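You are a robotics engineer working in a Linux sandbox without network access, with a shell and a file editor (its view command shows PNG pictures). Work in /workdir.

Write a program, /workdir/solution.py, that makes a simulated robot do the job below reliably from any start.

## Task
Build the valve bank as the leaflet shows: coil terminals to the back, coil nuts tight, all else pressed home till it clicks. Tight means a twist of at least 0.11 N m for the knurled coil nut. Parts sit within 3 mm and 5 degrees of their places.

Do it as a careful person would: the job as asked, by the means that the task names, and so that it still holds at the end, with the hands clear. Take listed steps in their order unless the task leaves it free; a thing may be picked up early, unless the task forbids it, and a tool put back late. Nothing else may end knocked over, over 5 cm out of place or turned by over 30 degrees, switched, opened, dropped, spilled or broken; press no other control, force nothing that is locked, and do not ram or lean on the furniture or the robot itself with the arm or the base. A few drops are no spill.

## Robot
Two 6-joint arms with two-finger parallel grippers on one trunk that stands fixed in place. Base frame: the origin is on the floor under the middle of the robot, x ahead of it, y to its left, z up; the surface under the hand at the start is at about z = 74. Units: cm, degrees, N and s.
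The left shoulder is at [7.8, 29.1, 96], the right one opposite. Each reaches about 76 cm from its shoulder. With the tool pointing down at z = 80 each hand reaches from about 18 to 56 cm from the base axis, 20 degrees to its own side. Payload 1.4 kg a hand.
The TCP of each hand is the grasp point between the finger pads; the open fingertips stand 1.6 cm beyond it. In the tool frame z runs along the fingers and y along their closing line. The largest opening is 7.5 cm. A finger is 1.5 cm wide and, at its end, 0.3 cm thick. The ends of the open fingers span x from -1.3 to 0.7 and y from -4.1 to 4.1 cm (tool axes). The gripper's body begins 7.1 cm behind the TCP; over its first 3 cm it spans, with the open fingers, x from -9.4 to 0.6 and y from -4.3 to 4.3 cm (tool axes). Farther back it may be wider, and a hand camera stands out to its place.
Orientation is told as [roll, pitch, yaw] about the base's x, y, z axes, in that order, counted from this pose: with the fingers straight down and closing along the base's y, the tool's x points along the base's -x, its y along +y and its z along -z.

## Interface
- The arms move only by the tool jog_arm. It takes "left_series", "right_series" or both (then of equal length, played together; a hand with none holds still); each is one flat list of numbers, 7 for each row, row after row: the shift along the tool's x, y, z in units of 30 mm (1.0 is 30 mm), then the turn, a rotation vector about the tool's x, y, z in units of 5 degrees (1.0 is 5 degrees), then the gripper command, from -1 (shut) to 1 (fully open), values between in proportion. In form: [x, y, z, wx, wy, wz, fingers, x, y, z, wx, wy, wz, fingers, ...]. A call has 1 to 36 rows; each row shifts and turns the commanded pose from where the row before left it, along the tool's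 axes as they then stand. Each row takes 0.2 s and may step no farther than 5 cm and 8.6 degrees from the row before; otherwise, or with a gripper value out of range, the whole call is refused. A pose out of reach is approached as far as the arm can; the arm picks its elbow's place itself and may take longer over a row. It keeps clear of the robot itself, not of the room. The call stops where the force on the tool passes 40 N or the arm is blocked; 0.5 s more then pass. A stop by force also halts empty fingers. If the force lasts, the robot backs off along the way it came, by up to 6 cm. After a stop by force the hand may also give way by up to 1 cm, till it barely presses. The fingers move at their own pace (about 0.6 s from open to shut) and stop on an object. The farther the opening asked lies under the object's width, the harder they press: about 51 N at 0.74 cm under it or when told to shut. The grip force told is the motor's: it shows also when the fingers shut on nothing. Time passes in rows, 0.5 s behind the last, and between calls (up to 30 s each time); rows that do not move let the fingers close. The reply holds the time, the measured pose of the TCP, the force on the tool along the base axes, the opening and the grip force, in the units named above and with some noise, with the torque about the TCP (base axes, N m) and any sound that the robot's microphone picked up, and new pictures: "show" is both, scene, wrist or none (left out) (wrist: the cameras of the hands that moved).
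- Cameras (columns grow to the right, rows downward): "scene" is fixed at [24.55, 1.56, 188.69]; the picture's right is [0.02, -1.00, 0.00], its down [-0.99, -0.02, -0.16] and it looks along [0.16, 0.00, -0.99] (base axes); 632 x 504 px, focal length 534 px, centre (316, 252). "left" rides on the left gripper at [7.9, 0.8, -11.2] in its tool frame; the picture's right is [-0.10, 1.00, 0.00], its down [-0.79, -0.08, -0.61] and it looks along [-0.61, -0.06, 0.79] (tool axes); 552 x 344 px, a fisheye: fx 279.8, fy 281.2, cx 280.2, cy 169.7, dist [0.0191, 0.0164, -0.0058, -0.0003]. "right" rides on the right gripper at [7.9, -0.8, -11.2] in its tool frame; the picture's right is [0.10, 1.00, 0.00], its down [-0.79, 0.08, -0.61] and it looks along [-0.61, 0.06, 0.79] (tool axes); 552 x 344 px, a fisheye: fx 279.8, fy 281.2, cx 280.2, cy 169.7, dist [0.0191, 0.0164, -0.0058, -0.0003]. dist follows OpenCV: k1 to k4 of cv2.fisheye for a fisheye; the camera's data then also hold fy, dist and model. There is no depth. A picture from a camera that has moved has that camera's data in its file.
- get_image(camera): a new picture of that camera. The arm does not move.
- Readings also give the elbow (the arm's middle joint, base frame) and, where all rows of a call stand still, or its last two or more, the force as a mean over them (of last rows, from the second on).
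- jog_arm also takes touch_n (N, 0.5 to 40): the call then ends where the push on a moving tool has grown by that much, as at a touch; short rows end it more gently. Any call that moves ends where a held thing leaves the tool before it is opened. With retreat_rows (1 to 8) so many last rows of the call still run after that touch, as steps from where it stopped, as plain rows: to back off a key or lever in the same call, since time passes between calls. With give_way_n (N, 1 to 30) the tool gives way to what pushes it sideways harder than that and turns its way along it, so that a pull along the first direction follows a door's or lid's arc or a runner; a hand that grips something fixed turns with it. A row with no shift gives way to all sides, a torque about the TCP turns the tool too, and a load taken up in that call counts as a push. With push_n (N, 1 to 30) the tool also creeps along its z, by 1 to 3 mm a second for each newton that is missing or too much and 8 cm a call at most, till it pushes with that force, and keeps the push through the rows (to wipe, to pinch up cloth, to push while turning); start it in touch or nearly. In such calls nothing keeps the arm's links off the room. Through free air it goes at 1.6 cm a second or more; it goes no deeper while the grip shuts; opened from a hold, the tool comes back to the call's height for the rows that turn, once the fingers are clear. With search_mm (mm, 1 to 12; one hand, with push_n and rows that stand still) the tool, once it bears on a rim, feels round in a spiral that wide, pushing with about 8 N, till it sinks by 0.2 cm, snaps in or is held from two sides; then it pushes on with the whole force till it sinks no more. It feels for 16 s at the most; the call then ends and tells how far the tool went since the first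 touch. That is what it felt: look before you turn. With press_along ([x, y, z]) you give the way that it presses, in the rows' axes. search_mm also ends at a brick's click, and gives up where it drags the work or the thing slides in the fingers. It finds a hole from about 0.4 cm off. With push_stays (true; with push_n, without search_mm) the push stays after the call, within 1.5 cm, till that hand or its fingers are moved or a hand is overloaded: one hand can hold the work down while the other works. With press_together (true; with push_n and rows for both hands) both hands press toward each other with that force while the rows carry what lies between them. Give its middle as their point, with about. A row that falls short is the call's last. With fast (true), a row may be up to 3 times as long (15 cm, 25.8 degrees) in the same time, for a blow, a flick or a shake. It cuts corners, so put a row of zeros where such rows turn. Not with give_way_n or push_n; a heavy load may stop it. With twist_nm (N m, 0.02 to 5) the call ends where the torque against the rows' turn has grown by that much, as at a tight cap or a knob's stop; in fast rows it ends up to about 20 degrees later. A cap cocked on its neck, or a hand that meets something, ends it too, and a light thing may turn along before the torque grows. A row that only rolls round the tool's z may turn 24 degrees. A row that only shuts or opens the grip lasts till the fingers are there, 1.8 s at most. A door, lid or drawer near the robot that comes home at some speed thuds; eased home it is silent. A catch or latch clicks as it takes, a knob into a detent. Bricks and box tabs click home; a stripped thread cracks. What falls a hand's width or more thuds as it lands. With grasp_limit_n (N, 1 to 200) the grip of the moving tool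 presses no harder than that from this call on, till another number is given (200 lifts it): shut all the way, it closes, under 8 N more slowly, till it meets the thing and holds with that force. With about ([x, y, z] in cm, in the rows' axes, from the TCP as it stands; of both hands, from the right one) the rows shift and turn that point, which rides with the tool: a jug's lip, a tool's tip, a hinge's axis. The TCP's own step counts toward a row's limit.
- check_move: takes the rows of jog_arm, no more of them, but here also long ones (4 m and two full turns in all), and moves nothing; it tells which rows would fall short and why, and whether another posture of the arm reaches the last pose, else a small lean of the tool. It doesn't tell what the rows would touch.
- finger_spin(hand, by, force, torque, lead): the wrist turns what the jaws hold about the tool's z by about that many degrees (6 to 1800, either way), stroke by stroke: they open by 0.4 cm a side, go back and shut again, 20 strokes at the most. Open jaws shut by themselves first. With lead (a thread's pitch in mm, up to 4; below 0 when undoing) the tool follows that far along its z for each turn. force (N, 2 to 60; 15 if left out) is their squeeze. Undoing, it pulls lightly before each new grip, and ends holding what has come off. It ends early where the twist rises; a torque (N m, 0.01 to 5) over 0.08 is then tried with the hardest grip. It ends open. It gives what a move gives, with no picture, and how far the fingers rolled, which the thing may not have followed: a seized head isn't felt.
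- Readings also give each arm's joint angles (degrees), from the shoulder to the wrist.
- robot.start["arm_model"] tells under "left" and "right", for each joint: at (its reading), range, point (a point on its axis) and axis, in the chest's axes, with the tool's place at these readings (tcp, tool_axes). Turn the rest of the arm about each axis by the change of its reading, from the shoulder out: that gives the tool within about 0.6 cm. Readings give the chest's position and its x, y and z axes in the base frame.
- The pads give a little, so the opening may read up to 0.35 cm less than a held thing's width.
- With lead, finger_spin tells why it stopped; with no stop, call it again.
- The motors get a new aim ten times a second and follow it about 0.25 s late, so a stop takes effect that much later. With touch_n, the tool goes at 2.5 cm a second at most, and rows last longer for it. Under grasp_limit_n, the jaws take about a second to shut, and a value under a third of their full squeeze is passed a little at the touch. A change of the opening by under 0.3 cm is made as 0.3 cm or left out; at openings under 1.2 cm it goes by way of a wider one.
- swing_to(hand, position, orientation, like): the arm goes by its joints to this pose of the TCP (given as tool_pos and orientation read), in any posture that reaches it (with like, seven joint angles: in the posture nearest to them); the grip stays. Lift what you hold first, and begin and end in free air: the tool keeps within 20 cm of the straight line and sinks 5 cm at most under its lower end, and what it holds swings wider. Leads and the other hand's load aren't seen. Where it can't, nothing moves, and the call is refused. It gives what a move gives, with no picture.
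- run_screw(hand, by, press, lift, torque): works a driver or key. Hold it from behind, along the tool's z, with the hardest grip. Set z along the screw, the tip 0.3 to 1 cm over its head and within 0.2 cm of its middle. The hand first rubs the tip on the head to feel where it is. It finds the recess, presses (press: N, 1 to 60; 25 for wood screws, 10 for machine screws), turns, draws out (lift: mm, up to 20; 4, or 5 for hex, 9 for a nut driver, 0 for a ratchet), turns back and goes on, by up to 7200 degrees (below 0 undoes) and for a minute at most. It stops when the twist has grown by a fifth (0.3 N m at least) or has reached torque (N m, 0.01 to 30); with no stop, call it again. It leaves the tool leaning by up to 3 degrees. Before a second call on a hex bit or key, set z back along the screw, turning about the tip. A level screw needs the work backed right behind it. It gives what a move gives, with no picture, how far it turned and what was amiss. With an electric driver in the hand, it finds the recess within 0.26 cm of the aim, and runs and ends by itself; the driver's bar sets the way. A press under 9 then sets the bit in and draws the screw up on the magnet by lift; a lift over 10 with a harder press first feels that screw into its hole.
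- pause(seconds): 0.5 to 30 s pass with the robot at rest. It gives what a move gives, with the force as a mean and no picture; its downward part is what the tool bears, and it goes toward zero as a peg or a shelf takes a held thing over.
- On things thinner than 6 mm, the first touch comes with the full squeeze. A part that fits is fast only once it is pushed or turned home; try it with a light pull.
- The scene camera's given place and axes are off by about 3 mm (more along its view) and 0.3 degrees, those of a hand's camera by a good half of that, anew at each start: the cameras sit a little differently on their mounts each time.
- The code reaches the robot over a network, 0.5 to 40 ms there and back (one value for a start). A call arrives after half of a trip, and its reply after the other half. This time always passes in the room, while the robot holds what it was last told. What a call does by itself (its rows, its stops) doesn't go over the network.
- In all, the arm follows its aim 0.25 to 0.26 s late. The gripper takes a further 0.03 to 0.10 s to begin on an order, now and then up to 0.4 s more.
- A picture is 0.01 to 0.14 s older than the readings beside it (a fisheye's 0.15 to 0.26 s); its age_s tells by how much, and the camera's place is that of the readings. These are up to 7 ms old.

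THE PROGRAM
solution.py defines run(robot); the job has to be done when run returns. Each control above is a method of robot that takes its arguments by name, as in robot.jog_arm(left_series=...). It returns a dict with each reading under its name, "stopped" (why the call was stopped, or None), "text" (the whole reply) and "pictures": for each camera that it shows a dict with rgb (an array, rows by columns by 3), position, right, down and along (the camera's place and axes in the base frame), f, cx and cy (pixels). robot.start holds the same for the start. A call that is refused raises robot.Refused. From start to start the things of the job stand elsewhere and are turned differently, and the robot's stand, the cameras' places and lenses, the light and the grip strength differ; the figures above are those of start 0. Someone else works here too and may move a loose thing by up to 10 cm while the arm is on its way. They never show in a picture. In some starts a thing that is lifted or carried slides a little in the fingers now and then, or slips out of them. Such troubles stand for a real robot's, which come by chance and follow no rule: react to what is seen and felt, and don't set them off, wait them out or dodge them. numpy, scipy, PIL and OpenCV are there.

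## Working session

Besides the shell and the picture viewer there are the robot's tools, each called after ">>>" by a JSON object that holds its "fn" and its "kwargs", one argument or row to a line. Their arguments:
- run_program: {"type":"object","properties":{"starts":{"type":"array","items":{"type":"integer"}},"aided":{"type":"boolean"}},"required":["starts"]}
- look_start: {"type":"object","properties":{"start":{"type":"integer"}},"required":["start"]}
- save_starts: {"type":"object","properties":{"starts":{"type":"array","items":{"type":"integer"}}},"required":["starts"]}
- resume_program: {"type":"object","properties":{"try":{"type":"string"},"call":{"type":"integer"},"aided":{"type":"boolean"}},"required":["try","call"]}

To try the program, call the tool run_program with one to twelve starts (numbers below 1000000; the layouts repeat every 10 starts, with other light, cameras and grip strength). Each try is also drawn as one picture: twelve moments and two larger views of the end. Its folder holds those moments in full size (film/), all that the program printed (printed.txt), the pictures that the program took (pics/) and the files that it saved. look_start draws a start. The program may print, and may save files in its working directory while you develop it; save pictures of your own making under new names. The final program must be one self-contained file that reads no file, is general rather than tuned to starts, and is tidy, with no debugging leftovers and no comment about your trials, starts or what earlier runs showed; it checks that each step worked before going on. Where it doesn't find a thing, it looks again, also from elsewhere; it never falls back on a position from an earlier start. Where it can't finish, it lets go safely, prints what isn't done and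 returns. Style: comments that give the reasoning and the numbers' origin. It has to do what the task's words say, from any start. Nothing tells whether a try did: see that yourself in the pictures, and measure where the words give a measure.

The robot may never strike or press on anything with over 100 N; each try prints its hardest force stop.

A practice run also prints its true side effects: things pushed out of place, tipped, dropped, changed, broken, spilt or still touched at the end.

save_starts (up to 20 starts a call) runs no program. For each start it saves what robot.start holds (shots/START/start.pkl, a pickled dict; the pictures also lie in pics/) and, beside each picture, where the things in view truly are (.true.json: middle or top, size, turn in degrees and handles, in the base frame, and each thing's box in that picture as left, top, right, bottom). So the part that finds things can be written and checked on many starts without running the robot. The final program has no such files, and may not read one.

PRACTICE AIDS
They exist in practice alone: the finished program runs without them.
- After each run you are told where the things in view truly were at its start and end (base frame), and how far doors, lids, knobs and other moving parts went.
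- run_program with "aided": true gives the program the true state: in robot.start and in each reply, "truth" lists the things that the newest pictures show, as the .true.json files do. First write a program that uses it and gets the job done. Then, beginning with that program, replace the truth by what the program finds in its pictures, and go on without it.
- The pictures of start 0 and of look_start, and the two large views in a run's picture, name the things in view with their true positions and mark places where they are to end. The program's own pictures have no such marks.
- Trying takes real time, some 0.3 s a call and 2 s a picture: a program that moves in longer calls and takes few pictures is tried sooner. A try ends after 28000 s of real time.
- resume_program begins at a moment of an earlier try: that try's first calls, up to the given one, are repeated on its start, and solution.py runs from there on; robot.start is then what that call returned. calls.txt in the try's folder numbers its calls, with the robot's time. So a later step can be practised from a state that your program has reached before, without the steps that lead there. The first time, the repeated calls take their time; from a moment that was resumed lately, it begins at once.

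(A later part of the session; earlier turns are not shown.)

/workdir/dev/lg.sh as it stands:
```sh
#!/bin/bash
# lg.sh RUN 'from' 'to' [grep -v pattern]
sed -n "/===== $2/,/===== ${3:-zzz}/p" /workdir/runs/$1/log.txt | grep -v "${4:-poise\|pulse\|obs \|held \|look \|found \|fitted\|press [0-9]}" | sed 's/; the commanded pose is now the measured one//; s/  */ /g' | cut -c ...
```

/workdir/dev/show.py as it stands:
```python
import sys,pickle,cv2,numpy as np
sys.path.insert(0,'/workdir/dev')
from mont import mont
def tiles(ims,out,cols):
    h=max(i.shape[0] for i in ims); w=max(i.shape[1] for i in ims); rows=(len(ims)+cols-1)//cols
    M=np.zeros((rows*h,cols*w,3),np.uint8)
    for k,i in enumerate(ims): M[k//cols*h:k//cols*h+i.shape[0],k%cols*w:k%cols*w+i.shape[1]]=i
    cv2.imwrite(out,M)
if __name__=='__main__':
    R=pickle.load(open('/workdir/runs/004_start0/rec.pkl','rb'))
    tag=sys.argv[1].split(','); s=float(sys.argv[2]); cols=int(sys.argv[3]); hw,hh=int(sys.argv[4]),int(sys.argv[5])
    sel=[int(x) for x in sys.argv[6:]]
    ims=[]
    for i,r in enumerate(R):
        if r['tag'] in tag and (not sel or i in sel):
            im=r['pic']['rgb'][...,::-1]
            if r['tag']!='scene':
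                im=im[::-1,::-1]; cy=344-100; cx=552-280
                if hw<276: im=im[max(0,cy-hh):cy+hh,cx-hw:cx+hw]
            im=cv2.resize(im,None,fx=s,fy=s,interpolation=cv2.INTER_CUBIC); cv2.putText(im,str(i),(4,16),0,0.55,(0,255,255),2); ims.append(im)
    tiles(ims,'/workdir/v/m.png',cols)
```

```bash
cd /workdir && cat src/e_arm.py
```

```text
# ---------------------------------------------------------------- the arms
# Link lengths, from robot.start["arm_model"]: the shoulder is 2 cm off the first joint's axis,
# then come the upper arm, the cranked forearm, the wrist link and the TCP, 4.41 cm off the roll axis.
SHOULDER, UPPER, FORE, WRIST = 2.0, 26.4, np.array([24.5, 6.0]), 7.4
TCP = pose([[0, 0, 1], [0, 1, 0], [-1, 0, 0]], [16.63, 0, -4.41])
DOWN = pose(np.diag([-1.0, 1.0, -1.0]))             # the tool pose that reads [0, 0, 0]
JOINTS = [0, 1, 3, 4, 5, 6]                         # the third of the seven readings is a dummy
# Degrees by which each joint stops short of its aim (friction), and its droop, as the readings show them.
STICK = np.array([0.25, 1.35, 0.95, 0.75, 0.78, 0.82])
DROOP = np.array([0.0, 0.25, 0.2, 0.0, 0.0, 0.0])
# Share of that lag by which a link trails its own motor, as the hand camera shows it; of any more lag, FLEX.
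GIVE, FLEX = np.array([0.50, 0.06, 0.05, 0.18, 0.25, 0.52]), 0.08
# A pulse of one row starts to move a wrist joint at this many degrees, and moves it by this share of the rest.
PULSE_START, PULSE_GAIN = np.array([1.6, 1.25, 1.15]), np.array([0.68, 0.45, 0.45])
SPRING = np.array([80.0, 80, 80, 11, 10, 7])              # N m per radian that the aim leads, from the force readings
PARK = np.array([95.0, -5.0, 105.0, 75.0, 0.0, 0.0])   # pointing sideways, out of the scene camera's way


class Arm:
    """One arm: kinematics, moves that allow for friction, and a running estimate of its true pose.

    Joint angles are kept with the signs of the right arm and with the wrist's 90 degrees taken off.
    """

    def __init__(self, robot, side):
        self.robot, self.side = robot, side
        model, chest = robot.start["arm_model"][side], np.array(robot.start["chest position"])
        mirror = np.sign(model["axis"][0][2])
        self.signs = np.array([mirror, 1, 1, 1, -mirror, mirror])
        self.zero = np.array([0, 0, 0, 0, 90.0, 0])
        self.limits = np.sort((np.array(model["range"])[JOINTS].T - self.zero) * self.signs, axis=0)
        self.base = chest + [model["point"][0][0], model["point"][0][1], model["point"][1][2]]
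        self.outward = np.sign(self.base[1])
        self.grip, self.q, self.heard, self.halted = 1.0, None, "", ""
        self.pops = []                                          # where the hand was when a push fit came out
        self.fits = [] #DEBUG
        self.edges = np.array([-STICK, STICK]) - DROOP          # how far the aim must lead to move a joint either way
        self.pulses = np.array([PULSE_START, PULSE_START])
        # Unknowns of the true pose and their spread: 6 joint offsets, sag of three joints, GIVE's error,
        # the shoulder's place, the camera's mount, and a remainder that holds only near the last look.
        self.spread = np.r_[1.0, 1.0, 1.5, 2.0, 1.5, 3.0, [0.08, 0.15, 0.5], [0.15, 0.04, 0.04, 0.1, 0.15, 0.15],
                            [0.6] * 3, [0.15] * 3, [0.2] * 3, [0.12] * 3, [0.25] * 3]
        self.errors, self.doubt = np.zeros(len(self.spread)), np.diag(self.spread ** 2)
        self.note(robot.start)
        self.aim = self.q.copy()
        self.aim_pose = self.read.copy()
        self.mount = inverse(self.read) @ Picture(robot.start["pictures"][side]).pose

    def frames(self, q):
        """Poses of the six joints and of the TCP."""
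        q = np.asarray(q, float)
        out = [shift(self.base) @ spin(EZ, q[..., 0])]
        for link, axis, angle in (((SHOULDER, 0, 0), EY, q[..., 1]), ((0, 0, UPPER), EY, q[..., 2] - 90),
                                  ((FORE[0], 0, FORE[1]), EY, q[..., 3]), ((WRIST, 0, 0), EZ, q[..., 4]),
                                  ((0, 0, 0), EX, q[..., 5])):
            out.append(out[-1] @ pose(turn(np.multiply.outer(angle, axis)), link))
        return out + [out[-1] @ TCP]

    def forward(self, q):
        return self.frames(q)[-1]

    def jacobian(self, q):
        """cm and degrees at the TCP for each degree of each joint."""
        frames = np.array(self.frames(q))
        axes = frames[np.arange(6), :3, [2, 1, 1, 1, 2, 0]]
        return np.vstack([np.radians(np.cross(axes, frames[6, :3, 3] - frames[:6, :3, 3])).T, axes.T])

    def solve(self, tool):
        """Joint angles (elbow up) for TCP poses; NaN where the arm is too short."""
        hand = tool @ inverse(TCP)
        wrist = hand[..., :3, 3] - self.base
        q1 = np.degrees(np.arctan2(wrist[..., 1], wrist[..., 0]))
        r = turn(np.multiply.outer(-q1, EZ)) @ hand[..., :3, :3]
        pitch = np.arctan2(-r[..., 2, 0], r[..., 0, 0])
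        q5 = np.degrees(np.arcsin(np.clip(r[..., 1, 0], -1, 1)))
        q6 = np.degrees(np.arctan2(-r[..., 1, 2], r[..., 1, 1]))
        out = norm(wrist[..., :2]) - SHOULDER - WRIST * np.cos(pitch)
        up = wrist[..., 2] + WRIST * np.sin(pitch)
        fore, crank = norm(FORE), np.arctan2(FORE[0], FORE[1])
        cosine = (out ** 2 + up ** 2 - UPPER ** 2 - fore ** 2) / (2 * UPPER * fore)
        bend = np.arccos(np.where(np.abs(cosine) < 1, cosine, np.nan))
        q2 = np.degrees(np.arctan2(out, up) - np.arctan2(fore * np.sin(bend), UPPER + fore * np.cos(bend)))
        q3 = np.degrees(bend - crank) + 90
        return np.stack([q1, q2, q3, np.degrees(pitch) - q2 - q3 + 90, q5, q6], axis=-1)

    def room(self, q):
        """Degrees left to the nearest joint limit; the elbow's is where it is nearly straight."""
        low = np.maximum(self.limits[0], [-125, -30, 20, -88, -70, -118])
        high = np.minimum(self.limits[1], [125, 118, 150, 88, 70, 118])
        return np.nan_to_num(np.minimum(q - low, high - q), nan=-99).min(axis=-1)

    # -- the true pose

    def bias(self, q, errors):
        """What the links' angles have beyond the readings; the sag grows with each joint's lever."""
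        reach = np.radians(np.cumsum(q[..., 1:4], axis=-1))
        lever = np.stack([9 * np.sin(reach[..., 0]) + 5 * np.sin(reach[..., 1]), 5 * np.sin(reach[..., 1]),
                          np.sin(reach[..., 2])], axis=-1)
        out = np.broadcast_to(errors[:6], q.shape).copy()
        out[..., 1:4] += (errors[6:9] + [0.06, 0.1, 0.5]) * lever
        return out

    def true_pose(self, q, lag=0.0, errors=None):
        e = self.errors if errors is None else errors
        play = np.clip(lag, -1.4 * STICK, 1.4 * STICK)
        tool = self.forward(q + self.bias(q, e) + (GIVE + e[9:15]) * play + FLEX * (lag - play))
        return pose(turn(e[27:30]) @ tool[..., :3, :3], tool[..., :3, 3] + e[15:18] + e[24:27])

    def lens(self, errors=None):
        """The camera in the tool's frame."""
        return moved(self.mount, (self.errors if errors is None else errors)[18:24])

    @property
    def tool(self):
        return self.true_pose(self.q, self.q - self.aim)

    def joints_for(self, tool):
        """The readings at which the tool truly has this pose."""
        e = self.errors
        links = self.solve(pose(turn(-e[27:30]) @ tool[..., :3, :3], tool[..., :3, 3] - e[15:18] - e[24:27]))
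        return links - self.bias(links - self.bias(links, e), e)

    def observe(self, picture, things, others, centre, slack, guess=(0, 0, 0), carried=False, least=0.35):
        """Fits things in a picture, and shares what is amiss between the arm's unknowns and their own slack.

        This is a Kalman update. It gives the fit, whose motion then leads to the things' true poses, or None.
        """
        tool = self.tool

        def seen(e):
            now = self.true_pose(self.q, self.q - self.aim, e)
            motion = picture.pose @ inverse(now @ self.lens(e)) @ (now @ inverse(tool) if carried else np.eye(4))
            return gap(shift(centre), motion @ shift(centre))

        picture.pose = tool @ self.lens()
        slope = np.array([seen(self.errors + 1e-3 * d) for d in np.eye(len(self.errors))]).T / 1e-3
        doubt = slope @ self.doubt @ slope.T + slack
        reach = np.clip(2.5 * np.sqrt(np.trace(doubt[:3, :3])) * picture.focal[0] / norm(centre - picture.pose[:3, 3]), 5, 44)
        size = max(solid.radius for solid, _ in things)
        fit, ray = None, unit(centre - picture.pose[:3, 3])
        # Distance shows only as size, so a poor fit is tried again from nearer and from farther.
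        for depth in (0, -0.9, 0.9):
            if fit is None or fit.share < 0.55:
                again = Fit(picture, things, others, centre, doubt, 7 if np.any(guess) else reach, np.clip(size, 2, 5), guess + depth * ray)
                fit = again if fit is None or again.share > fit.share + 0.08 else fit
        log('      obs',len(things),round(size,1),'reach',round(reach),'share',round(fit.share,2),fit.count,getattr(fit,'step',None)); self.fits.append(fit) #DEBUG
        if fit.share < least or fit.count < 20:
            return None
        gain = self.doubt @ slope.T @ np.linalg.inv(doubt)
        self.errors = self.errors + gain @ fit.step
        self.doubt = self.doubt - gain @ (doubt - np.linalg.inv(np.linalg.inv(doubt) + fit.weight)) @ gain.T
        before, picture.pose = picture.pose, self.tool @ self.lens()
        fit.motion = picture.pose @ inverse(before) @ fit.motion
        return fit

    def note(self, reply):
        """Takes in a reply's readings."""
        self.reply, side = reply, self.side
        self.width = reply[side + "_grip_width"]
        sounds = " ".join(line for line in reply["text"].splitlines() if line.startswith("heard"))
        self.heard += sounds
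        self.pops += [reply[side + "_tool_pos"]] * ("pop" in sounds)
        if extra(reply) and self.q is not None: log('   !!',extra(reply)) #DEBUG
        rotation = Rotation.from_euler("xyz", reply[side + "_orientation"], degrees=True).as_matrix()
        self.read = pose(rotation, reply[side + "_tool_pos"]) @ DOWN
        q = (np.array(reply[side + "_joint angles"])[JOINTS] - self.zero) * self.signs
        # The joints are told to 0.1 degree only; the pose, told to 0.1 mm, refines them.
        slope, trust = self.jacobian(q), np.diag([9.0, 9, 9, 1, 1, 1])
        q = q + np.linalg.solve(slope.T @ trust @ slope + np.eye(6), slope.T @ trust @ gap(self.forward(q), self.read))
        if self.q is not None:
            # The remainder fades over some 20 degrees of joint travel.
            keep = np.ones(len(self.errors))
            keep[24:] = np.exp(-norm(q - self.q) / 20)
            self.errors = self.errors * keep
            self.doubt = self.doubt * np.outer(keep, keep) + np.diag(self.spread ** 2 * (1 - keep ** 2))
        self.q = q

    # -- moving

    def send(self, aims, grip=None, rest=0, **options):
        """Plays joint aims as rows, then rest rows that stand still."""
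        self.grip = self.grip if grip is None else grip
        rows, poses = [], [self.aim_pose]
        for tool in list(self.forward(np.array(aims))) if len(aims) else []:
            step = inverse(poses[-1]) @ tool
            rows.append(np.r_[step[:3, 3] / 3, turn_of(step) / 5, self.grip])
            poses.append(tool)
        rows += [np.r_[np.zeros(6), self.grip]] * rest
        poses += poses[-1:] * rest
        for first in range(0, len(rows), 36):
            series = [round(float(v), 5) for row in rows[first:first + 36] for v in row]
            self.note(self.robot.jog_arm(**{self.side + "_series": series}, **options))
            text = self.reply["text"]
            self.halted = self.reply["stopped"] or ("short" if "commanded pose is now" in text or "out of reach" in text else "")
            if self.halted or "push_n" in options:
                return self.reset_aim()
            self.aim_pose = poses[min(first + 36, len(rows))]
            self.aim = self.solve(self.aim_pose)

    def reset_aim(self):
        """Sets the commanded pose anew, by a swing to where the tool already is.

        A stop or a push leaves that pose unknown, and over some hundred rows it drifts by millimetres.
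        """
        aim = self.forward(self.slack())
        angles = Rotation.from_matrix((aim @ DOWN)[:3, :3]).as_euler("xyz", degrees=True)
        try:
            self.note(self.robot.swing_to(hand=self.side, position=aim[:3, 3].tolist(), orientation=angles.tolist(),
                                          like=self.reply[self.side + "_joint angles"]))
        except self.robot.Refused:
            log('   REFUSED swing') #DEBUG
            aim = self.read if self.halted else self.aim_pose
        self.aim_pose, self.aim = aim, self.solve(aim)

    def follow(self, path, speed=4.0, push=0.0, **options):
        """Runs through joint postures, leading each joint by its friction. speed is in cm a row, push in N downward."""
        aims, q, lead = [], self.q, np.clip(self.aim - self.q, *self.edges)
        for goal in path:
            probe = self.forward(np.linspace(q, goal, 7))
            length = 6 * max(norm(np.diff(probe[:, :3, 3], axis=0)).max() / speed,
                             norm(turn_of(inverse(probe[:-1]) @ probe[1:])).max() / min(2 * speed, 7.0))
            count = max(1, int(np.ceil(length)))
            # A joint that hardly has to move is left as it is.
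            lead = np.where(np.abs(goal - q) > 0.1, self.lead(goal - q), lead)
            aims += list(np.linspace(q, goal, count + 1)[1:] + lead + self.springs(goal, push, np.zeros(3)))
            q, way = goal, goal - q
        self.send(self.paced(aims), **options)
        if not self.halted and not push:
            # The lag scatters from move to move, so the rule follows it only slowly.
            self.edges += 0.12 * (self.aim - self.q - self.edges) * np.array([way < -0.3, way > 0.3])
            self.edges = np.clip(self.edges, *np.array([[-2 * STICK, 0.3 * STICK], [-0.3 * STICK, 2 * STICK]]) - DROOP)

    def lead(self, way):
        return np.where(way > 0, self.edges[1], self.edges[0])

    def paced(self, aims):
        """The aims within the joints' ranges and split into steps that a row may take."""
        out = [self.aim]
        for aim in np.clip(aims, np.maximum(self.limits[0] + 0.5, [-180, -90, 16, -90, -90, -180]), self.limits[1] - 0.5):
            step = gap(*self.forward(np.array([out[-1], aim])))
            count = int(max(norm(step[:3]) / 4.7, norm(step[3:]) / 8.1)) + 1
            out += list(np.linspace(out[-1], aim, count + 1)[1:])
        return out[1:]

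    def line(self, goal, step=1.0):
        """Joint postures along the straight line to a true TCP pose."""
        start = self.true_pose(self.q)
        way = gap(start, goal)
        count = int(max(norm(way[:3]) / step, norm(way[3:]) / (8 * step))) + 1
        path = self.joints_for(np.array([moved(start, way * k / count) for k in range(1, count + 1)]))
        if self.room(path).min() < -3:
            raise Snag("out of reach")
        return path

    def slope_at(self, point, q=None):
        """As jacobian, for a point that rides with the tool."""
        q = self.q if q is None else q
        slope = self.jacobian(q)
        slope[:3] += np.radians(np.cross(slope[3:].T, self.true_pose(q)[:3, :3] @ point)).T
        return slope

    def springs(self, q, force, point):
        """The lag at which the motors push a point that rides with the tool down with so many N."""
        return np.degrees(-force * np.degrees(self.slope_at(point, q)[2]) / 100 / SPRING) if force else np.zeros(6)

    def slack(self):
        """The aim midway between the friction's edges, at which the aim's own scatter stirs no joint."""
        return self.q + self.edges.mean(axis=0)

    def over(self, goal, point, height):
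        """The pose from which the shoulder alone swings a point of the tool down by height cm to the goal."""
        q = self.joints_for(goal)
        if self.room(q) < -3:
            raise Snag("out of reach")
        return self.true_pose(q + np.eye(6)[1] * height / self.slope_at(point, q)[2, 1])

    def raised(self, tool, height):
        """The pose straight above, as the shoulder and the wrist's pitch reach it while the elbow stays as it is."""
        q = self.joints_for(tool)
        if self.room(q) < -3:
            raise Snag("out of reach")
        for _ in range(4):
            q[[1, 3]] += np.linalg.lstsq(self.jacobian(q)[:3, [1, 3]], height / 4 * EZ, rcond=None)[0]
        return self.true_pose(q)

    def poise(self, goal, point, height, level, within, twist):
        """Stops height cm (give or take level) above a goal, where the shoulder alone swings a point onto its place.

        The big joints stick and jump by millimetres, so the last of the miss is taken out with pulses of the wrist.
        twist is the turn about the vertical, in degrees, that does no harm. Tells whether the hand had to move.
        """
        over = self.over(goal, point, max(height, 0.5))
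        trust, runs = np.diag(np.array([within, within, np.inf, 2.0, 2.0, twist]) ** -2.0), 0
        boost = 0.0
        for k in range(12):
            slope = self.slope_at(point)
            miss = gap(self.true_pose(self.q) @ shift(point), goal @ shift(point))
            high, arc = -miss[2] - height, slope[:, 1] / slope[2, 1]
            miss, wrist = miss - arc * miss[2], slope[:, 3:] - np.outer(arc, slope[2, 3:])
            log('      poise',high+height,miss,self.aim-self.q) #DEBUG
            aside = norm(miss[:2]) > within * (1 + k // 4 / 3) or abs(miss[5]) > twist
            if runs < 3 and (abs(high) > 2.5 or norm(miss[:2]) > 0.8 or norm(miss[3:5]) > 3 + runs):
                runs += 1
                self.follow(self.line(over), 1.0, rest=3)
            elif high < -level or high > level and not aside:
                # Short swings tend to fall short by 1 to 3 mm.
                boost = np.clip(boost * (boost * high > 0) + 0.1 * np.sign(high), -0.5, 0.5)
                self.lower(high + boost, point)
                self.relax()
            elif aside:
                self.pulse(np.linalg.solve(wrist.T @ trust @ wrist + 0.3 * np.eye(3), wrist.T @ trust @ miss))
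            else:
                break
            if self.halted:
                raise Snag("the arm was stopped")
        return k > 0

    def pulse(self, step):
        """Moves the wrist joints a little by a brief kick of their aims, and learns how hard a kick each needs."""
        step = np.clip(step, -1.3, 1.3) * (np.abs(step) > 0.06)
        way, before = ((step > 0).astype(int), np.arange(3)), self.q
        kick = np.sign(step) * self.pulses[way] + step / PULSE_GAIN
        self.send(self.paced([self.slack() + np.r_[0, 0, 0, kick], self.slack() + np.r_[0, 0, 0, step]]))
        short = np.sign(step) * (step - (self.q - before)[3:])
        self.pulses[way] = np.clip(self.pulses[way] + 0.55 * short, 0.7, 3.2)
        log('      pulse',step,self.q-before,self.pulses.ravel()) #DEBUG

    def lower(self, depth, point):
        """Swings down by the shoulder alone; what the tool meets stops it softly, at about 3 N for each cm too many."""
        step = depth / -self.slope_at(point)[2, 1]
        aims = np.tile(self.slack(), (int(abs(depth) / 0.6) + 2, 1))
        aims[:, 1] = self.q[1] + self.lead(step)[1] + np.linspace(0, step, len(aims))
        b=self.q #DEBUG
        self.send(self.paced(aims), rest=1)
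        log('      lower',depth,step,self.q-b,self.edges[:,1]) #DEBUG

    def relax(self):
        """Takes all push off, so that nothing jumps when the hand lets go; a loaded arm springs back in stages."""
        for _ in range(3):
            before = self.q
            self.send(self.paced([self.slack()]))
            if np.abs(self.q - before).max() < 0.3:
                break

    def pressing(self, force, point):
        """The aim that pushes a point that rides with the tool down with so many N."""
        lag = self.springs(self.q, force, point)
        return self.q + lag + np.where(np.abs(lag) > 0.2, self.lead(lag), 0)

    def press(self, point, forces):
        """Pushes down harder step by step, till something clicks home or the arm can give no more."""
        for force in forces:
            if self.clicked() or self.width < 0.3 and self.thing:
                break
            if force <= 24:
                self.send(self.paced([self.pressing(force, point)]), rest=1)
            else:
                # Beyond some 25 N the arm counts itself as blocked, unless it is told to push.
                self.send([], rest=12, push_n=force, press_along=(-self.tool[2, :3]).tolist())
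            log('      press',force,carry(self.tool,point),self.reply[self.side+'_ft_force'],self.width,self.heard,self.halted) #DEBUG
            if self.halted and self.thing:
                break

    def clicked(self):
        return "snap" in self.heard or "click" in self.heard

    def open(self, width):
        self.send([], grip=min(width / 3.75 - 1, 1.0), rest=3)

    def shut(self, force=200):
        self.send([], grip=-1.0, rest=3, grasp_limit_n=force)

    def look(self):
        """A picture at rest, with the best estimate of the camera's pose."""
        self.reset_aim()
        self.send([], rest=1, show="wrist")
        pictures = self.reply["pictures"] or self.robot.get_image(camera=self.side)["pictures"]
        # Even at rest, the play in the joints lets the remainder drift a little from look to look.
        self.doubt[24:, 24:] += np.diag((0.15 * self.spread[24:]) ** 2)
        picture = Picture(pictures[self.side], self.tool @ self.lens())
        self.fits=[]; REC.append(dict(tag=TAG[0],t=self.reply['time'],side=self.side,held=getattr(self,'held',None),pic=small(pictures[self.side]),pose=picture.pose,tool=self.tool,q=self.q,aim=self.aim,width=self.width,truth=self.reply.get('truth'),fits=self.fits,errors=self.errors)); log('    look',len(REC)-1,TAG[0],self.reply['time']) #DEBUG
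        return picture
```

```bash
cd /workdir && cat dev/tr.py; python3 dev/tr.py 027_start5 orange | tail -20; python3 dev/tr.py 027_start5 stopper | tail -20; cat dev/zoom.py
```

```text
# tr.py RUN_startN word : changes of the true pose of things whose name holds word, look by look
import sys,pickle,numpy as np
R=pickle.load(open(f'/workdir/runs/{sys.argv[1]}/rec.pkl','rb')); seen=[]
for i,r in enumerate(R):
    T=r.get('truth'); T=T['things'] if isinstance(T,dict) else T
    for x in T or []:
        if sys.argv[2] in x['name'] and x['centre'][2]<(float(sys.argv[3]) if len(sys.argv)>3 else 80):
            v=np.r_[x['centre'],x['tilt']/30]
            if all(np.abs(v-s).max()>0.45 for s in seen): seen.append(v); print(i,r['tag'][:14],x['centre'],x['yaw'],x['tilt'])
0 survey [33.7, 35.1, 75.1] -2.0 90
42 put [36.9, 37.9, 77.6] 180.0 90
43 pick orange va [36.7, 37.9, 75.1] 97.0 90
46 put [27.6, 3.5, 78.8] 61.0 1
47 pick orange va [27.9, 3.2, 77.0] 61.0 0
0 survey [57.2, -16.7, 74.6] -93.0 90
0 survey [37.3, -20.3, 74.6] -71.0 90
179 put [33.6, -13.2, 76.9] 13.0 90
180 pick stopper [33.7, -13.1, 74.6] 106.0 90
# zoom.py scale cols RUN:idx[:cx:cy] ... ; crop 110x110 px round the fingertips
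import sys,pickle,cv2,numpy as np,glob
sys.path.insert(0,'/workdir/dev')
from show import tiles
s=float(sys.argv[1]); cols=int(sys.argv[2]); ims=[]; C={}; plain='plain' in sys.argv
for x in sys.argv[3:]:
    if x=='plain': continue
    run,i,*c=x.split(':'); cx,cy,h=(list(map(int,c))+[282,140,65][len(c):])
    if run not in C: C[run]=pickle.load(open(glob.glob('/workdir/runs/'+run+'*')[0]+'/rec.pkl','rb'))
    r=C[run][int(i)]; rgb=cv2.imdecode(np.frombuffer(r['pic']['rgb'],np.uint8),1)
    im=cv2.resize(np.ascontiguousarray(rgb[...,::-1]),None,fx=s,fy=s,interpolation=cv2.INTER_CUBIC)
    im=(255*(im/255.)**0.7).astype(np.uint8)
    for f in [] if plain else r['fits']:
        for p,g in zip(f['pixels'],f['matched']):
            u,v=np.rint((p+.5)*s-.5).astype(int); im[v-1:v+1,u-1:u+1]=(0,255,0) if g>0.3 else (255,0,255)
    im=np.ascontiguousarray(im[int((cy-h)*s):int((cy+h)*s),int((cx-h)*s):int((cx+h)*s)][::-1,::-1])
    cv2.putText(im,f"{x} {r['tag']}",(4,14),0,0.45,(0,255,255),1); ims.append(im)
tiles(ims,'/workdir/v/m.png',cols)
```

```bash
cd /workdir && W=200 dev/lg.sh 027_start6 'stopper in the orange' 'back silencer' 'poise\|pulse\|obs \|held \|found \|lower' | tail -42; cat src/b_shape.py
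```

```text
 touch True 0.12 0.05
 grasp stopper width 1.15 1.27 60.3 [-0.04 0.01 0.07 -0.96 0.08 -0.35]
 look 193 pick stopper 2580.3
 look 194 insert stopper in the orange valve 2593.2
 look 195 insert stopper in the orange valve 2598.1
 look 196 insert stopper in the orange valve 2600.8
 entry 2 [ 0.23 -0. 0.53 -1.36 -1.41 0.97]
 press 4 [ 46.08 -21.76 79.57] [-0.6, -0.9, 6.7] 1.15 
 press 8 [ 46.13 -21.69 79.55] [-0.3, -0.7, 10.1] 1.15 
 press 12 [ 46.14 -21.67 79.6 ] [1.6, -0.2, 15.7] 1.15 
 press 16 [ 46.19 -21.7 79.62] [0.6, 1.2, 18.9] 1.15 
 press 20 [ 46.17 -21.61 79.65] [1.2, 1.2, 22.3] 1.15 
 press 24 [ 46.19 -21.59 79.68] [2.1, 0.5, 26.3] 1.15 
 look 197 insert stopper in the orange valve 2611.9
 pressed stopper in the orange valve True False [ -0.38 0.15 0.33 -0.61 0.02 107.16]
 look 198 check stopper in the orange valve 2616.7
 fitted stopper in the orange valve 0.0 0.99 35 [ 0.01 0.02 0.08 -0.76 0.49 0. ]
 fitted stopper in the orange valve 0.4 1.0 38 [ 0.01 0.01 0.42 -0.19 0.18 0. ]
 off stopper in the orange valve [ 0.01 0.01 0.42 -0.19 0.18 0. ] [([45.8, -21.7, 80.9], -68.0, 0)]
 look 199 tap 2623.9
 press 5 [ 45.92 -21.82 82.2 ] [0.0, -0.5, 5.6] 0.0 
 press 10 [ 45.87 -21.83 82.17] [0.6, -0.2, 12.6] 0.0 
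 press 15 [ 45.88 -21.95 82.15] [2.4, 0.5, 18.4] 0.0 
 press 20 [ 45.65 -21.84 81.99] [0.9, 0.1, 21.9] 0.0 
 press 24 [ 45.63 -21.95 81.97] [0.8, 0.9, 26.0] 0.0 
 press 30 [ 45.66 -21.91 82.14] [-2.2, -0.5, 6.1] 0.0 
 look 200 check stopper in the orange valve 2644.2
 fitted stopper in the orange valve 0.0 0.57 70 [ 0.01 0.01 0.03 -0.24 0.09 -0. ]
 fitted stopper in the orange valve 0.4 0.88 73 [-0. 0.01 0.36 -0.13 -0.24 -0. ]
 off stopper in the orange valve [-0. 0.01 0.36 -0.13 -0.24 -0. ] [([45.8, -21.7, 80.9], -67.0, 0)]
 look 201 tap 2648.2
 press 5 [ 46. -21.78 82.22] [-0.8, 0.3, 7.0] 0.0 
 press 10 [ 45.96 -21.67 82.2 ] [0.9, -0.3, 11.7] 0.0 
 press 15 [ 45.93 -21.69 82.13] [-1.2, -0.1, 17.5] 0.0 
 press 20 [ 45.91 -21.7 82.1 ] [-0.9, 0.1, 22.1] 0.0 
 press 24 [ 45.69 -21.72 81.91] [-0.9, 0.0, 26.9] 0.0 
 press 30 [ 45.76 -21.8 82.06] [0.4, 0.4, 6.0] 0.0 
 look 202 check stopper in the orange valve 2669.4
 fitted stopper in the orange valve 0.0 0.84 73 [ 0.02 0. 0.11 -0.03 0.44 -0. ]
 fitted stopper in the orange valve 0.4 0.87 71 [-0.02 -0. 0.28 0.14 -0.71 0.01]
 off stopper in the orange valve [-0.02 -0. 0.28 0.14 -0.71 0.01] [([45.8, -21.8, 80.8], -66.0, 0)]
===== back silencer 1100.1 2669.4 1308


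# ---------------------------------------------------------------- shapes
# Typical RGB of each material beside the bench's, and how much its log brightness varies with light and gloss.
PAINTS = {"bench": (149, 165, 177, 0.2), "black": (52, 53, 54, 0.42), "hole": (28, 28, 28, 0.65),
          "grey": (92, 93, 94, 0.3), "white": (220, 219, 215, 0.25), "cream": (188, 185, 176, 0.33),
          "steel": (150, 151, 152, 0.48), "brass": (132, 111, 58, 0.42), "blue": (60, 95, 162, 0.28),
          "green": (68, 148, 93, 0.28), "yellow": (228, 186, 66, 0.24), "orange": (220, 122, 76, 0.26),
          "red": (160, 55, 52, 0.28), "paper": (172, 171, 168, 0.15)}
PAINT = {name: k for k, name in enumerate(PAINTS)}
COLOUR = np.log(np.array([p[:3] for p in PAINTS.values()], np.float32) + 25)
SIDES = [(0, 1, 2), (4, 6, 5), (0, 4, 1), (2, 3, 6), (0, 2, 4), (1, 5, 3)]
RIMS = np.array([(a, a | bit) for a in range(8) for bit in (1, 2, 4) if not a & bit])


def wedge(paint, *levels):
    """A six-sided block between two rectangles, each given as (x range, y range, z)."""
    return paint, np.array([(x, y, z) for xs, ys, z in levels for y in sorted(ys) for x in sorted(xs)], float)


def box(paint, xs, ys, zs):
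    return wedge(paint, (xs, ys, zs[0]), (xs, ys, zs[1]))


def peg(paint, radius, zs, x=0.0, y=0.0):
    return paint, np.array([x, y, radius, *zs], float)


def both(half):
    return -half, half


class Solid:
    """A rigid shape of blocks and upright cylinders."""

    def __init__(self, *pieces):
        blocks, pegs = [[p for p in pieces if p[1].ndim == n] for n in (2, 1)]
        self.paints = np.array([PAINT[p[0]] for p in blocks + pegs])
        self.corners = np.array([p[1] for p in blocks]).reshape(-1, 8, 3)
        self.pegs = np.array([p[1] for p in pegs]).reshape(-1, 5)
        a, b, c = np.moveaxis(self.corners[:, SIDES], 2, 0)
        self.normals = unit(np.cross(c - a, b - a)).reshape(-1, 3)
        self.offsets = (self.normals * a.reshape(-1, 3)).sum(axis=1)
        self.points = np.vstack([self.outline(np.array([99.0, 0, 0]), 0.25)[0], self.corners.reshape(-1, 3)])
        self.middle = (self.points.min(axis=0) + self.points.max(axis=0)) / 2
        self.radius = norm(self.points - self.middle).max() + 0.05

    def cast(self, eyes, rays):
        """Distance to each ray's first hit (inf for none), the paint there and a number for the face."""
        eyes, rays = np.atleast_2d(eyes), np.where(np.abs(rays) < 1e-7, 1e-7, rays)
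        rate = (rays @ self.normals.T).reshape(len(rays), -1, 6) + 1e-12
        reach = (self.offsets - eyes @ self.normals.T).reshape(len(eyes), -1, 6) / rate
        entry = np.where(rate < 0, reach, -np.inf)
        near, face, far = entry.max(axis=2), entry.argmax(axis=2), np.where(rate > 0, reach, np.inf).min(axis=2)
        off, flat = eyes[:, None, :2] - self.pegs[:, :2], (rays[:, :2] ** 2).sum(axis=1)[:, None]
        along = off[..., 0] * rays[:, :1] + off[..., 1] * rays[:, 1:2]
        square = along ** 2 - flat * ((off ** 2).sum(axis=2) - self.pegs[:, 2] ** 2)
        root = np.sqrt(np.maximum(square, 0))
        low, high = [(self.pegs[:, k] - eyes[:, 2:]) / rays[:, 2:] for k in (3, 4)]
        mantle, lid = np.where(square > 0, (-along - root) / flat, np.inf), np.minimum(low, high)
        near, face = np.hstack([near, np.maximum(mantle, lid)]), np.hstack([face, mantle > lid])
        far = np.hstack([far, np.minimum((root - along) / flat, np.maximum(low, high))])
        near[(near > far) | (near < 0)] = np.inf
        piece, ray = near.argmin(axis=1), np.arange(len(rays))
        return near[ray, piece], self.paints[piece], face[ray, piece]

    def outline(self, eye, step):
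        """Points and directions along all edges, and along the cylinders' contours as seen from the eye."""
        ends, points, ways = [self.corners[:, RIMS].reshape(-1, 2, 3)], [], []
        for x, y, radius, low, high in self.pegs:
            angle = np.linspace(0, 2 * np.pi, max(8, int(2 * np.pi * radius / step)), endpoint=False) + 0.1
            ring = np.column_stack([np.cos(angle), np.sin(angle), 0 * angle])
            for z in (low, high) if high - low > 0.05 else (high,):
                points.append(ring * radius + [x, y, z])
                ways.append(np.cross(EZ, ring))
            spread = np.arccos(radius / max(np.hypot(eye[0] - x, eye[1] - y), radius))
            angles = np.arctan2(eye[1] - y, eye[0] - x) + np.array([spread, -spread])
            ends.append([[(x + radius * np.cos(a), y + radius * np.sin(a), z) for z in (low, high)] for a in angles])
        ends = np.vstack(ends)
        span = ends[:, 1] - ends[:, 0]
        counts = np.where(norm(span) < 0.12, 0, np.maximum(norm(span) // step, 1)).astype(int)
        line = np.repeat(np.arange(len(ends)), counts)
        share = (np.arange(len(line)) - (np.cumsum(counts) - counts)[line] + 0.5) / counts[line]
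        return np.vstack(points + [ends[line, 0] + span[line] * share[:, None]]), np.vstack(ways + [unit(span[line])])


def trace(things, eye, rays):
    """As Solid.cast, for a list of (solid, pose) and rays from one eye; the bench lies behind it all."""
    best, paints, faces = np.full(len(rays), np.inf), np.zeros(len(rays), int), np.full(len(rays), -1)
    for solid, place in things:
        to = carry(place, solid.middle) - eye
        close = np.flatnonzero(to @ to - (rays @ to) ** 2 < solid.radius ** 2)
        for some in np.array_split(close, len(close) // 4000 + 1) if len(close) else []:
            far, paint, face = solid.cast(carry(inverse(place), eye), rays[some] @ place[:3, :3])
            wins = far < best[some]
            best[some[wins]], paints[some[wins]], faces[some[wins]] = far[wins], paint[wins], face[wins]
    return best, paints, faces


# All sizes were measured by fitting these shapes to close-up pictures. Each frame is that of the finished
# bank: x to the back, y to the left, z up from the thing's underside.
DECK, PIN = 3.6, 0.8                                         # the manifold's top and its pins
END_PORTS = [(2.41, -14.78), (-2.35, -14.78), (2.04, 14.98), (-2.72, 14.98)]      # right and left, back and front
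BODY, TUBE, TIP, FRONT_PORT = 2.8, 2.4, 6.0, -2.7            # a valve's top, its tube's place and tip, its port
COIL, NUT = 2.6, 1.2                                         # heights
COLOURS = ["blue", "green", "yellow", "orange", "black"]     # the stations from the left, as the leaflet shows
STATIONS = [9.6, 4.8, 0.0, -4.8, -9.6]


def manifold_shape():
    pieces = [box("white", both(4.54), both(12.32), (0.6, DECK)), box("black", both(5.01), both(19.93), (0.1, 0.6))]
    for side in (1, -1):
        pieces.append(box("grey", both(4.73), (side * 12.32, side * 17.54), (0.6, DECK + 0.02)))
        pieces += [peg("steel", 0.5, (0.6, 0.75), x, side * 18.8) for x in both(3.8)]
    for port in END_PORTS:
        pieces += [peg("brass", 0.82, (DECK, DECK + 0.03), *port), peg("hole", 0.5, (DECK, DECK + 0.035), *port)]
    for paint, y in zip(COLOURS, STATIONS):
        pieces += [peg("black", 0.34, (DECK, DECK + 0.01), x - 0.05, y) for x in (-1, 0, 1)]
        pieces += [peg("steel", 0.4, (DECK, DECK + PIN), -2.34, y), peg("steel", 0.25, (DECK, DECK + 0.66), 2.05, y),
                   box(paint, (-4.55, -3.95), (y - 1.4, y + 1.4), (DECK - 2.21, DECK + 0.01))]
    return Solid(*pieces)


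def valve_shape(paint):
    ports = [peg(ring, radius, (BODY, BODY + rise), x) for x in (FRONT_PORT, -0.8)
             for ring, radius, rise in (("white", 0.67, 0.01), ("hole", 0.39, 0.02))]
    return Solid(box("black", both(3.8), both(1.1), (0, 0.9)), box(paint, both(3.8), both(1.1), (0.9, BODY)),
                 box(paint, (0.47, 1.0), both(1.08), (BODY, 3.1)), peg("steel", 0.39, (BODY, 5.3), TUBE),
                 peg("steel", 0.36, (5.3, TIP), TUBE), *ports)


def turned_shape(*steps):
    """A stack of cylinders, each given as paint, radius and the height of its top."""
    return Solid(*[peg(paint, radius, (low, high)) for (paint, radius, high), low in zip(steps, [0] + [s[2] for s in steps])])


def finger_shape(width):
    """The two wedge fingers at an opening, in the tool's frame."""
    # Place along z, the far edge's x, and the thickness; the camera's side is flat, at x = 0.63.
    levels = [(-6.3, -6.0, 2.4), (-5.11, -4.87, 2.3), (-1.1, -2.52, 0.67), (1.46, -0.63, 0.245)]
    return Solid(*[wedge("black", *[((x, 0.63), (side * width / 2, side * (width / 2 + thick)), z) for z, x, thick in pair])
                   for side in (1, -1) for pair in zip(levels, levels[1:])])


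RAIL = Solid(box("black", (-9.4, 1.2), both(5.0), (-12.0, -6.3)))


class Kind:
    """A kind of thing: its shape, its most telling paint, and its poses at rest with its middle over the origin.

    downs are the ways, in its own frame, that may point down; the first few (usual) are the common ones.
    """

    def __init__(self, name, paint, solid, downs=(-EZ,), usual=1, round_=False):
        self.name, self.paint, self.solid, self.usual, self.round = name, paint, solid, usual, round_
        self.downs, self.rests, self.bulk = unit(np.array(downs, float)), [], ConvexHull(solid.points).volume
        for down in self.downs:
            axis = np.cross(EZ, down) if abs(down[2]) < 0.999 else EX
            rest = spin(unit(axis), np.degrees(np.arccos(-down[2])))
            middle, low = carry(rest, solid.middle), carry(rest, solid.points)[:, 2].min()
            self.rests.append(shift(-middle[0], -middle[1], -low) @ rest)

    def rest_of(self, place):
        return int(np.argmax(-self.downs @ place[2, :3]))


PLATFORM = Kind("platform", "black", Solid(box("black", (-9.0, 16.3), both(44.0), (TABLE, 85.5))))     # the robot's own
MANIFOLD = Kind("manifold", "white", manifold_shape())
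RACK = Kind("rack", "white", Solid(box("white", both(4.35), both(7.5), (0, 2.0)),
                                   *[peg("grey", 0.4, (2.0, 2.01), x, y) for x in both(2.68) for y in (-5.25, 0, 5.25)]))
LEAFLET = Kind("leaflet", "paper", Solid(wedge("paper", ((0, 0.4), both(20.8), 0), ((15.0, 15.4), both(20.8), 26.2))))
VALVES = [Kind(c + " valve", c, valve_shape(c), [-EZ, EY, -EY, EX, -EX, (-3.2, 0, 5.85)], 3) for c in COLOURS[:4]]
PLATE = Kind("plate", "black", Solid(box("black", both(3.8), both(1.1), (0, 1.78)),
                                     box("white", (-3.45, -2.62), both(0.81), (1.78, 1.79))), [-EZ, EY, -EY, EZ, EX, -EX])
COIL_KIND = Kind("coil", "black", Solid(box("black", both(1.3), both(1.07), (0.03, 2.55)), peg("hole", 0.47, (2.55, 2.56)),
                                        peg("hole", 0.47, (0.02, 0.03)), box("white", (1.3, 2.08), both(0.76), (0.8, 2.54)),
                                        *[box("brass", (2.08, 2.68), (y - 0.05, y + 0.05), (1.35, 1.87)) for y in both(0.4)]),
                 [-EZ, EY, -EY, EZ, -EX])
NUT_KIND = Kind("nut", "hole", Solid(peg("steel", 0.7, (0, 0.25)), peg("steel", 1.0, (0.25, NUT)),
                                     peg("hole", 0.41, (-0.01, NUT + 0.01))), [-EZ, EX, EZ], round_=True)
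OVER = shift(0, 0, NUT) @ spin(EX, 180)                      # turns a nut over, so that its collar is on the other side
STOPPER = Kind("stopper", "red", turned_shape(("steel", 0.25, 1.02), ("red", 0.635, 2.8)), [EX, EZ], round_=True)
SILENCER = Kind("silencer", "cream", turned_shape(("steel", 0.39, 1.4), ("blue", 0.88, 1.9), ("cream", 0.88, 4.96)),
                [EX, EZ], round_=True)
NIPPLE = Kind("nipple", "brass", turned_shape(("steel", 0.39, 1.4), ("brass", 0.87, 3.2), ("brass", 0.52, 3.85),
                                              ("brass", 0.36, 4.28), ("brass", 0.48, 5.02)), [EX], round_=True)
GAUGE = Kind("gauge", "white", turned_shape(("steel", 0.39, 1.25), ("brass", 0.65, 2.25), ("black", 1.95, 4.17), ("white", 1.78, 4.18)),
             [-EZ, (2.25, 0, -1.56), EX, EZ], 2, round_=True)
```

```bash
cd /workdir && ls runs | tail -30; ls runs/027_start5; for r in runs/02[2-7]_*; do echo "# $r"; grep -E "pressed stopper|off stopper" $r/log.txt | sed 's/  */ /g' | cut -c1-170; done
```

```text
019_start9
020_start0
020_start1
020_start7
020_start8
021_start2
021_start3
021_start7
021_start8
022_start2
022_start3
022_start7
022_start8
023_start9
024_start0
024_start1
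024_start8
024_start9
025_start1
025_start4
025_start7
025_start8
026_start1
026_start7
026_start8
026_start9
027_start4
027_start5
027_start6
027_start8
calls.txt
film
film.png
lags.pkl
log.txt
pics
printed.txt
rec.pkl
solution.py
# runs/022_start2
 pressed stopper in the yellow valve False False [ 0.03 -0.06 1.12 -1.05 -0.13 -44.47]
 pressed stopper in the yellow valve True False [ 0.19 -0.73 0.73 -4.06 -1.06 -42.93]
 off stopper in the yellow valve [ 0. -0. 0.07 0.19 0.02 0. ] [([45.8, -7.0, 80.9], -149.0, 0)]
 off stopper in the yellow valve [ 0.01 -0. -0.07 0.27 0.29 0. ] [([45.8, -7.0, 80.8], -147.0, 0)]
 pressed stopper in the orange valve True True [ -0.07 0.14 -0.18 2.49 0.19 103.8 ]
 off stopper in the orange valve [ 0.02 -0.02 0.05 0.54 0.8 0. ] [([45.8, -11.8, 80.8], -163.0, 0)]
# runs/022_start3
 pressed stopper in the yellow valve True True [ -0.1 -0.09 0.52 -1.23 -1.05 -30.57]
 off stopper in the yellow valve [-0.01 0.01 0.05 -0.41 -0.4 0. ] [([45.8, -2.0, 80.8], -167.0, 0)]
 pressed stopper in the orange valve True True [ -0.18 0.12 -0.5 -2.17 0.67 105.53]
 off stopper in the orange valve [-0.01 -0. 0.05 0.12 -0.4 -0. ] [([45.8, -6.8, 80.8], -97.0, 0)]
# runs/022_start7
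 pressed stopper in the yellow valve True True [ -0.06 0.22 -0.12 -0.6 -0.95 -44.58]
 off stopper in the yellow valve [-0.02 -0. 0.03 0.14 -0.5 -0. ] [([45.8, -17.0, 80.8], 160.0, 0)]
 pressed stopper in the orange valve True True [ 0.24 -0.09 -0.12 1.55 -3.37 105.08]
 off stopper in the orange valve [ 0.02 -0.01 -0.02 0.61 0.89 0.01] [([45.8, -21.8, 80.8], -75.0, 0)]
# runs/022_start8
 pressed stopper in the yellow valve True False [ -0.23 -0.45 -0.04 -5.25 2.59 -42.15]
 off stopper in the yellow valve [-0.01 0.01 0.03 -0.91 -0.18 -0. ] [([45.8, -16.9, 81.0], 132.0, 1)]
 off stopper in the yellow valve [-0.02 0.01 0.26 -0.1 0.03 0. ] [([45.8, -17.0, 80.8], 132.0, 0)]
 pressed stopper in the orange valve True True [-0. 0.07 0.01 -0.05 1.08 89.85]
 off stopper in the orange valve [0.02 0.01 0.04 0.28 0.71 0.01] [([45.8, -21.8, 80.8], -95.0, 0)]
# runs/023_start9
# runs/024_start0
 pressed stopper in the yellow valve True False [ -0.23 -0.25 0.01 -1.07 1.5 -45.2 ]
 off stopper in the yellow valve [-0. -0.02 0.06 0.61 -0.08 0. ] [([45.8, -2.0, 80.9], 156.0, 1)]
 off stopper in the yellow valve [-0. -0.02 -0.08 0.64 -0. 0. ] [([45.8, -2.0, 80.8], 156.0, 1)]
 pressed stopper in the orange valve True True [ -0.12 0.36 -0.04 0.42 0.66 -27.62]
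 off stopper in the orange valve [-0.01 -0.01 0.05 -0.07 -0.04 -0. ] [([45.8, -6.8, 80.8], 153.0, 0)]
# runs/024_start1
 pressed stopper in the yellow valve True False [ 0.09 0.15 -0.4 0.36 2. 30.17]
 off stopper in the yellow valve [ 0.01 0.02 0.07 -0.58 0.33 0. ] [([50.8, -2.0, 80.9], -148.0, 0)]
 off stopper in the yellow valve [ 0.02 -0.01 0.13 -0.28 0.23 -0. ] [([50.8, -2.0, 80.8], -148.0, 0)]
 off stopper in the yellow valve [-0.01 0.02 0.28 -0.59 -0.35 0. ] [([50.8, -2.0, 80.8], -148.0, 0)]
 pressed stopper in the orange valve True False [ 0.01 -0.05 0.06 0.42 1.24 -29.57]
 off stopper in the orange valve [ 0.01 -0.03 0.09 0.76 -0.09 0. ] [([50.8, -6.8, 80.9], 167.0, 0)]
 off stopper in the orange valve [ 0.02 0. 0.09 0.35 0.38 -0. ] [([50.8, -6.8, 80.8], 167.0, 0)]
 off stopper in the orange valve [ 0.04 0. 0.15 0.52 0.48 -0. ] [([50.8, -6.8, 80.8], 167.0, 0)]
# runs/024_start8
 pressed stopper in the yellow valve True True [ -0.06 -0.21 0.7 -2.75 2.31 -43.52]
 off stopper in the yellow valve [-0. -0.01 0.04 -0.69 0.04 -0. ] [([45.8, -17.0, 80.8], 139.0, 0)]
 pressed stopper in the orange valve True True [-0.01 0.24 0.01 0.08 1.21 89.66]
 off stopper in the orange valve [ 0.01 0. 0.03 0.52 0.47 -0. ] [([45.8, -21.8, 80.8], -96.0, 0)]
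# runs/024_start9
 pressed stopper in the yellow valve True False [-0.07 -0.18 0.19 -4.94 1.88 75.8 ]
 off stopper in the yellow valve [-0. -0.02 -0.02 1.22 -0.12 -0. ] [([45.8, -17.1, 80.9], -110.0, 0)]
 off stopper in the yellow valve [ 0.02 -0.01 0.09 0.11 0.54 0.01] [([45.8, -17.1, 80.8], -110.0, 1)]
 off stopper in the yellow valve [ 0.03 -0. 0.11 -0.02 0.44 0. ] [([45.8, -17.0, 80.8], -110.0, 1)]
 pressed stopper in the orange valve True True [ 0.15 0.21 0.09 0.38 -1.22 91.99]
 off stopper in the orange valve [-0. -0.01 0.38 0.45 -0.03 -0. ] [([45.8, -21.8, 80.8], -108.0, 0)]
# runs/025_start1
# runs/025_start4
# runs/025_start7
# runs/025_start8
# runs/026_start1
# runs/026_start7
# runs/026_start8
# runs/026_start9
# runs/027_start4
 pressed stopper in the yellow valve False False [ -0.01 -0.17 0.89 -1.48 -2.01 -45.21]
 pressed stopper in the yellow valve False False [ -0.07 0.13 0.92 -1.44 -1.59 -44.82]
 pressed stopper in the yellow valve False False [ 0.1 -0.27 0.92 -1.42 -1.83 -44.38]
 pressed stopper in the yellow valve True True [ 0.07 0.27 0.2 0.52 -0.83 -45.08]
 off stopper in the yellow valve [-0.02 0.02 0.31 -1.39 -0.9 -0. ] [([45.8, -7.0, 80.8], 106.0, 0)]
 pressed stopper in the orange valve True True [ 0.21 0.02 0.06 -0.64 -1.04 105.83]
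 off stopper in the orange valve [-0. -0.01 0.04 0.49 -0.18 -0. ] [([45.8, -11.8, 80.8], -75.0, 0)]
# runs/027_start5
 pressed stopper in the yellow valve True True [ 0.05 0.09 -0.08 -0.25 -0.58 -45.34]
 off stopper in the yellow valve [-0.01 0. 0.05 -0.05 -0.39 0. ] [([45.8, -7.0, 80.8], 125.0, 0)]
 pressed stopper in the orange valve True False [ 0.06 0.02 -0.1 -0.76 0.67 15.33]
 off stopper in the orange valve [-0.02 -0. 0.74 0.27 -0.73 0. ] [([45.8, -11.8, 80.9], -161.0, 0)]
 off stopper in the orange valve [-0.02 -0.03 0.39 0.27 -0.69 -0.04] [([45.8, -12.1, 81.0], -161.0, 4)]
 off stopper in the orange valve [ 0. -0.01 0.12 0.01 -0.02 -0. ] [([45.8, -11.9, 81.0], 160.0, 1)]
# runs/027_start6
 pressed stopper in the yellow valve True True [ 0.16 0.12 -0.02 0.09 -0.08 -60.13]
 off stopper in the yellow valve [-0. -0. 0.04 0. 0.07 0. ] [([45.8, -17.0, 80.8], 119.0, 0)]
 pressed stopper in the orange valve True False [ -0.38 0.15 0.33 -0.61 0.02 107.16]
 off stopper in the orange valve [ 0.01 0.01 0.42 -0.19 0.18 0. ] [([45.8, -21.7, 80.9], -68.0, 0)]
 off stopper in the orange valve [-0. 0.01 0.36 -0.13 -0.24 -0. ] [([45.8, -21.7, 80.9], -67.0, 0)]
 off stopper in the orange valve [-0.02 -0. 0.28 0.14 -0.71 0.01] [([45.8, -21.8, 80.8], -66.0, 0)]
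# runs/027_start8
 pressed stopper in the yellow valve True False [ -0.19 -0.34 0.28 -5.7 1.83 -41.47]
 off stopper in the yellow valve [-0.01 -0.02 0.8 0.58 -0.14 0. ] [([46.0, -17.1, 81.2], 145.0, 14)]
 off stopper in the yellow valve [-0.02 -0. 0.25 0.09 0. -0. ] [([45.8, -17.0, 80.8], 145.0, 0)]
 pressed stopper in the orange valve True True [ 0.03 0.23 0.1 0.72 0.08 89.65]
 off stopper in the orange valve [ 0.01 -0. 0.02 0.47 0.77 0. ] [([45.8, -21.8, 80.8], -93.0, 0)]grep: runs/023_start9/log.txt: No such file or directory
```

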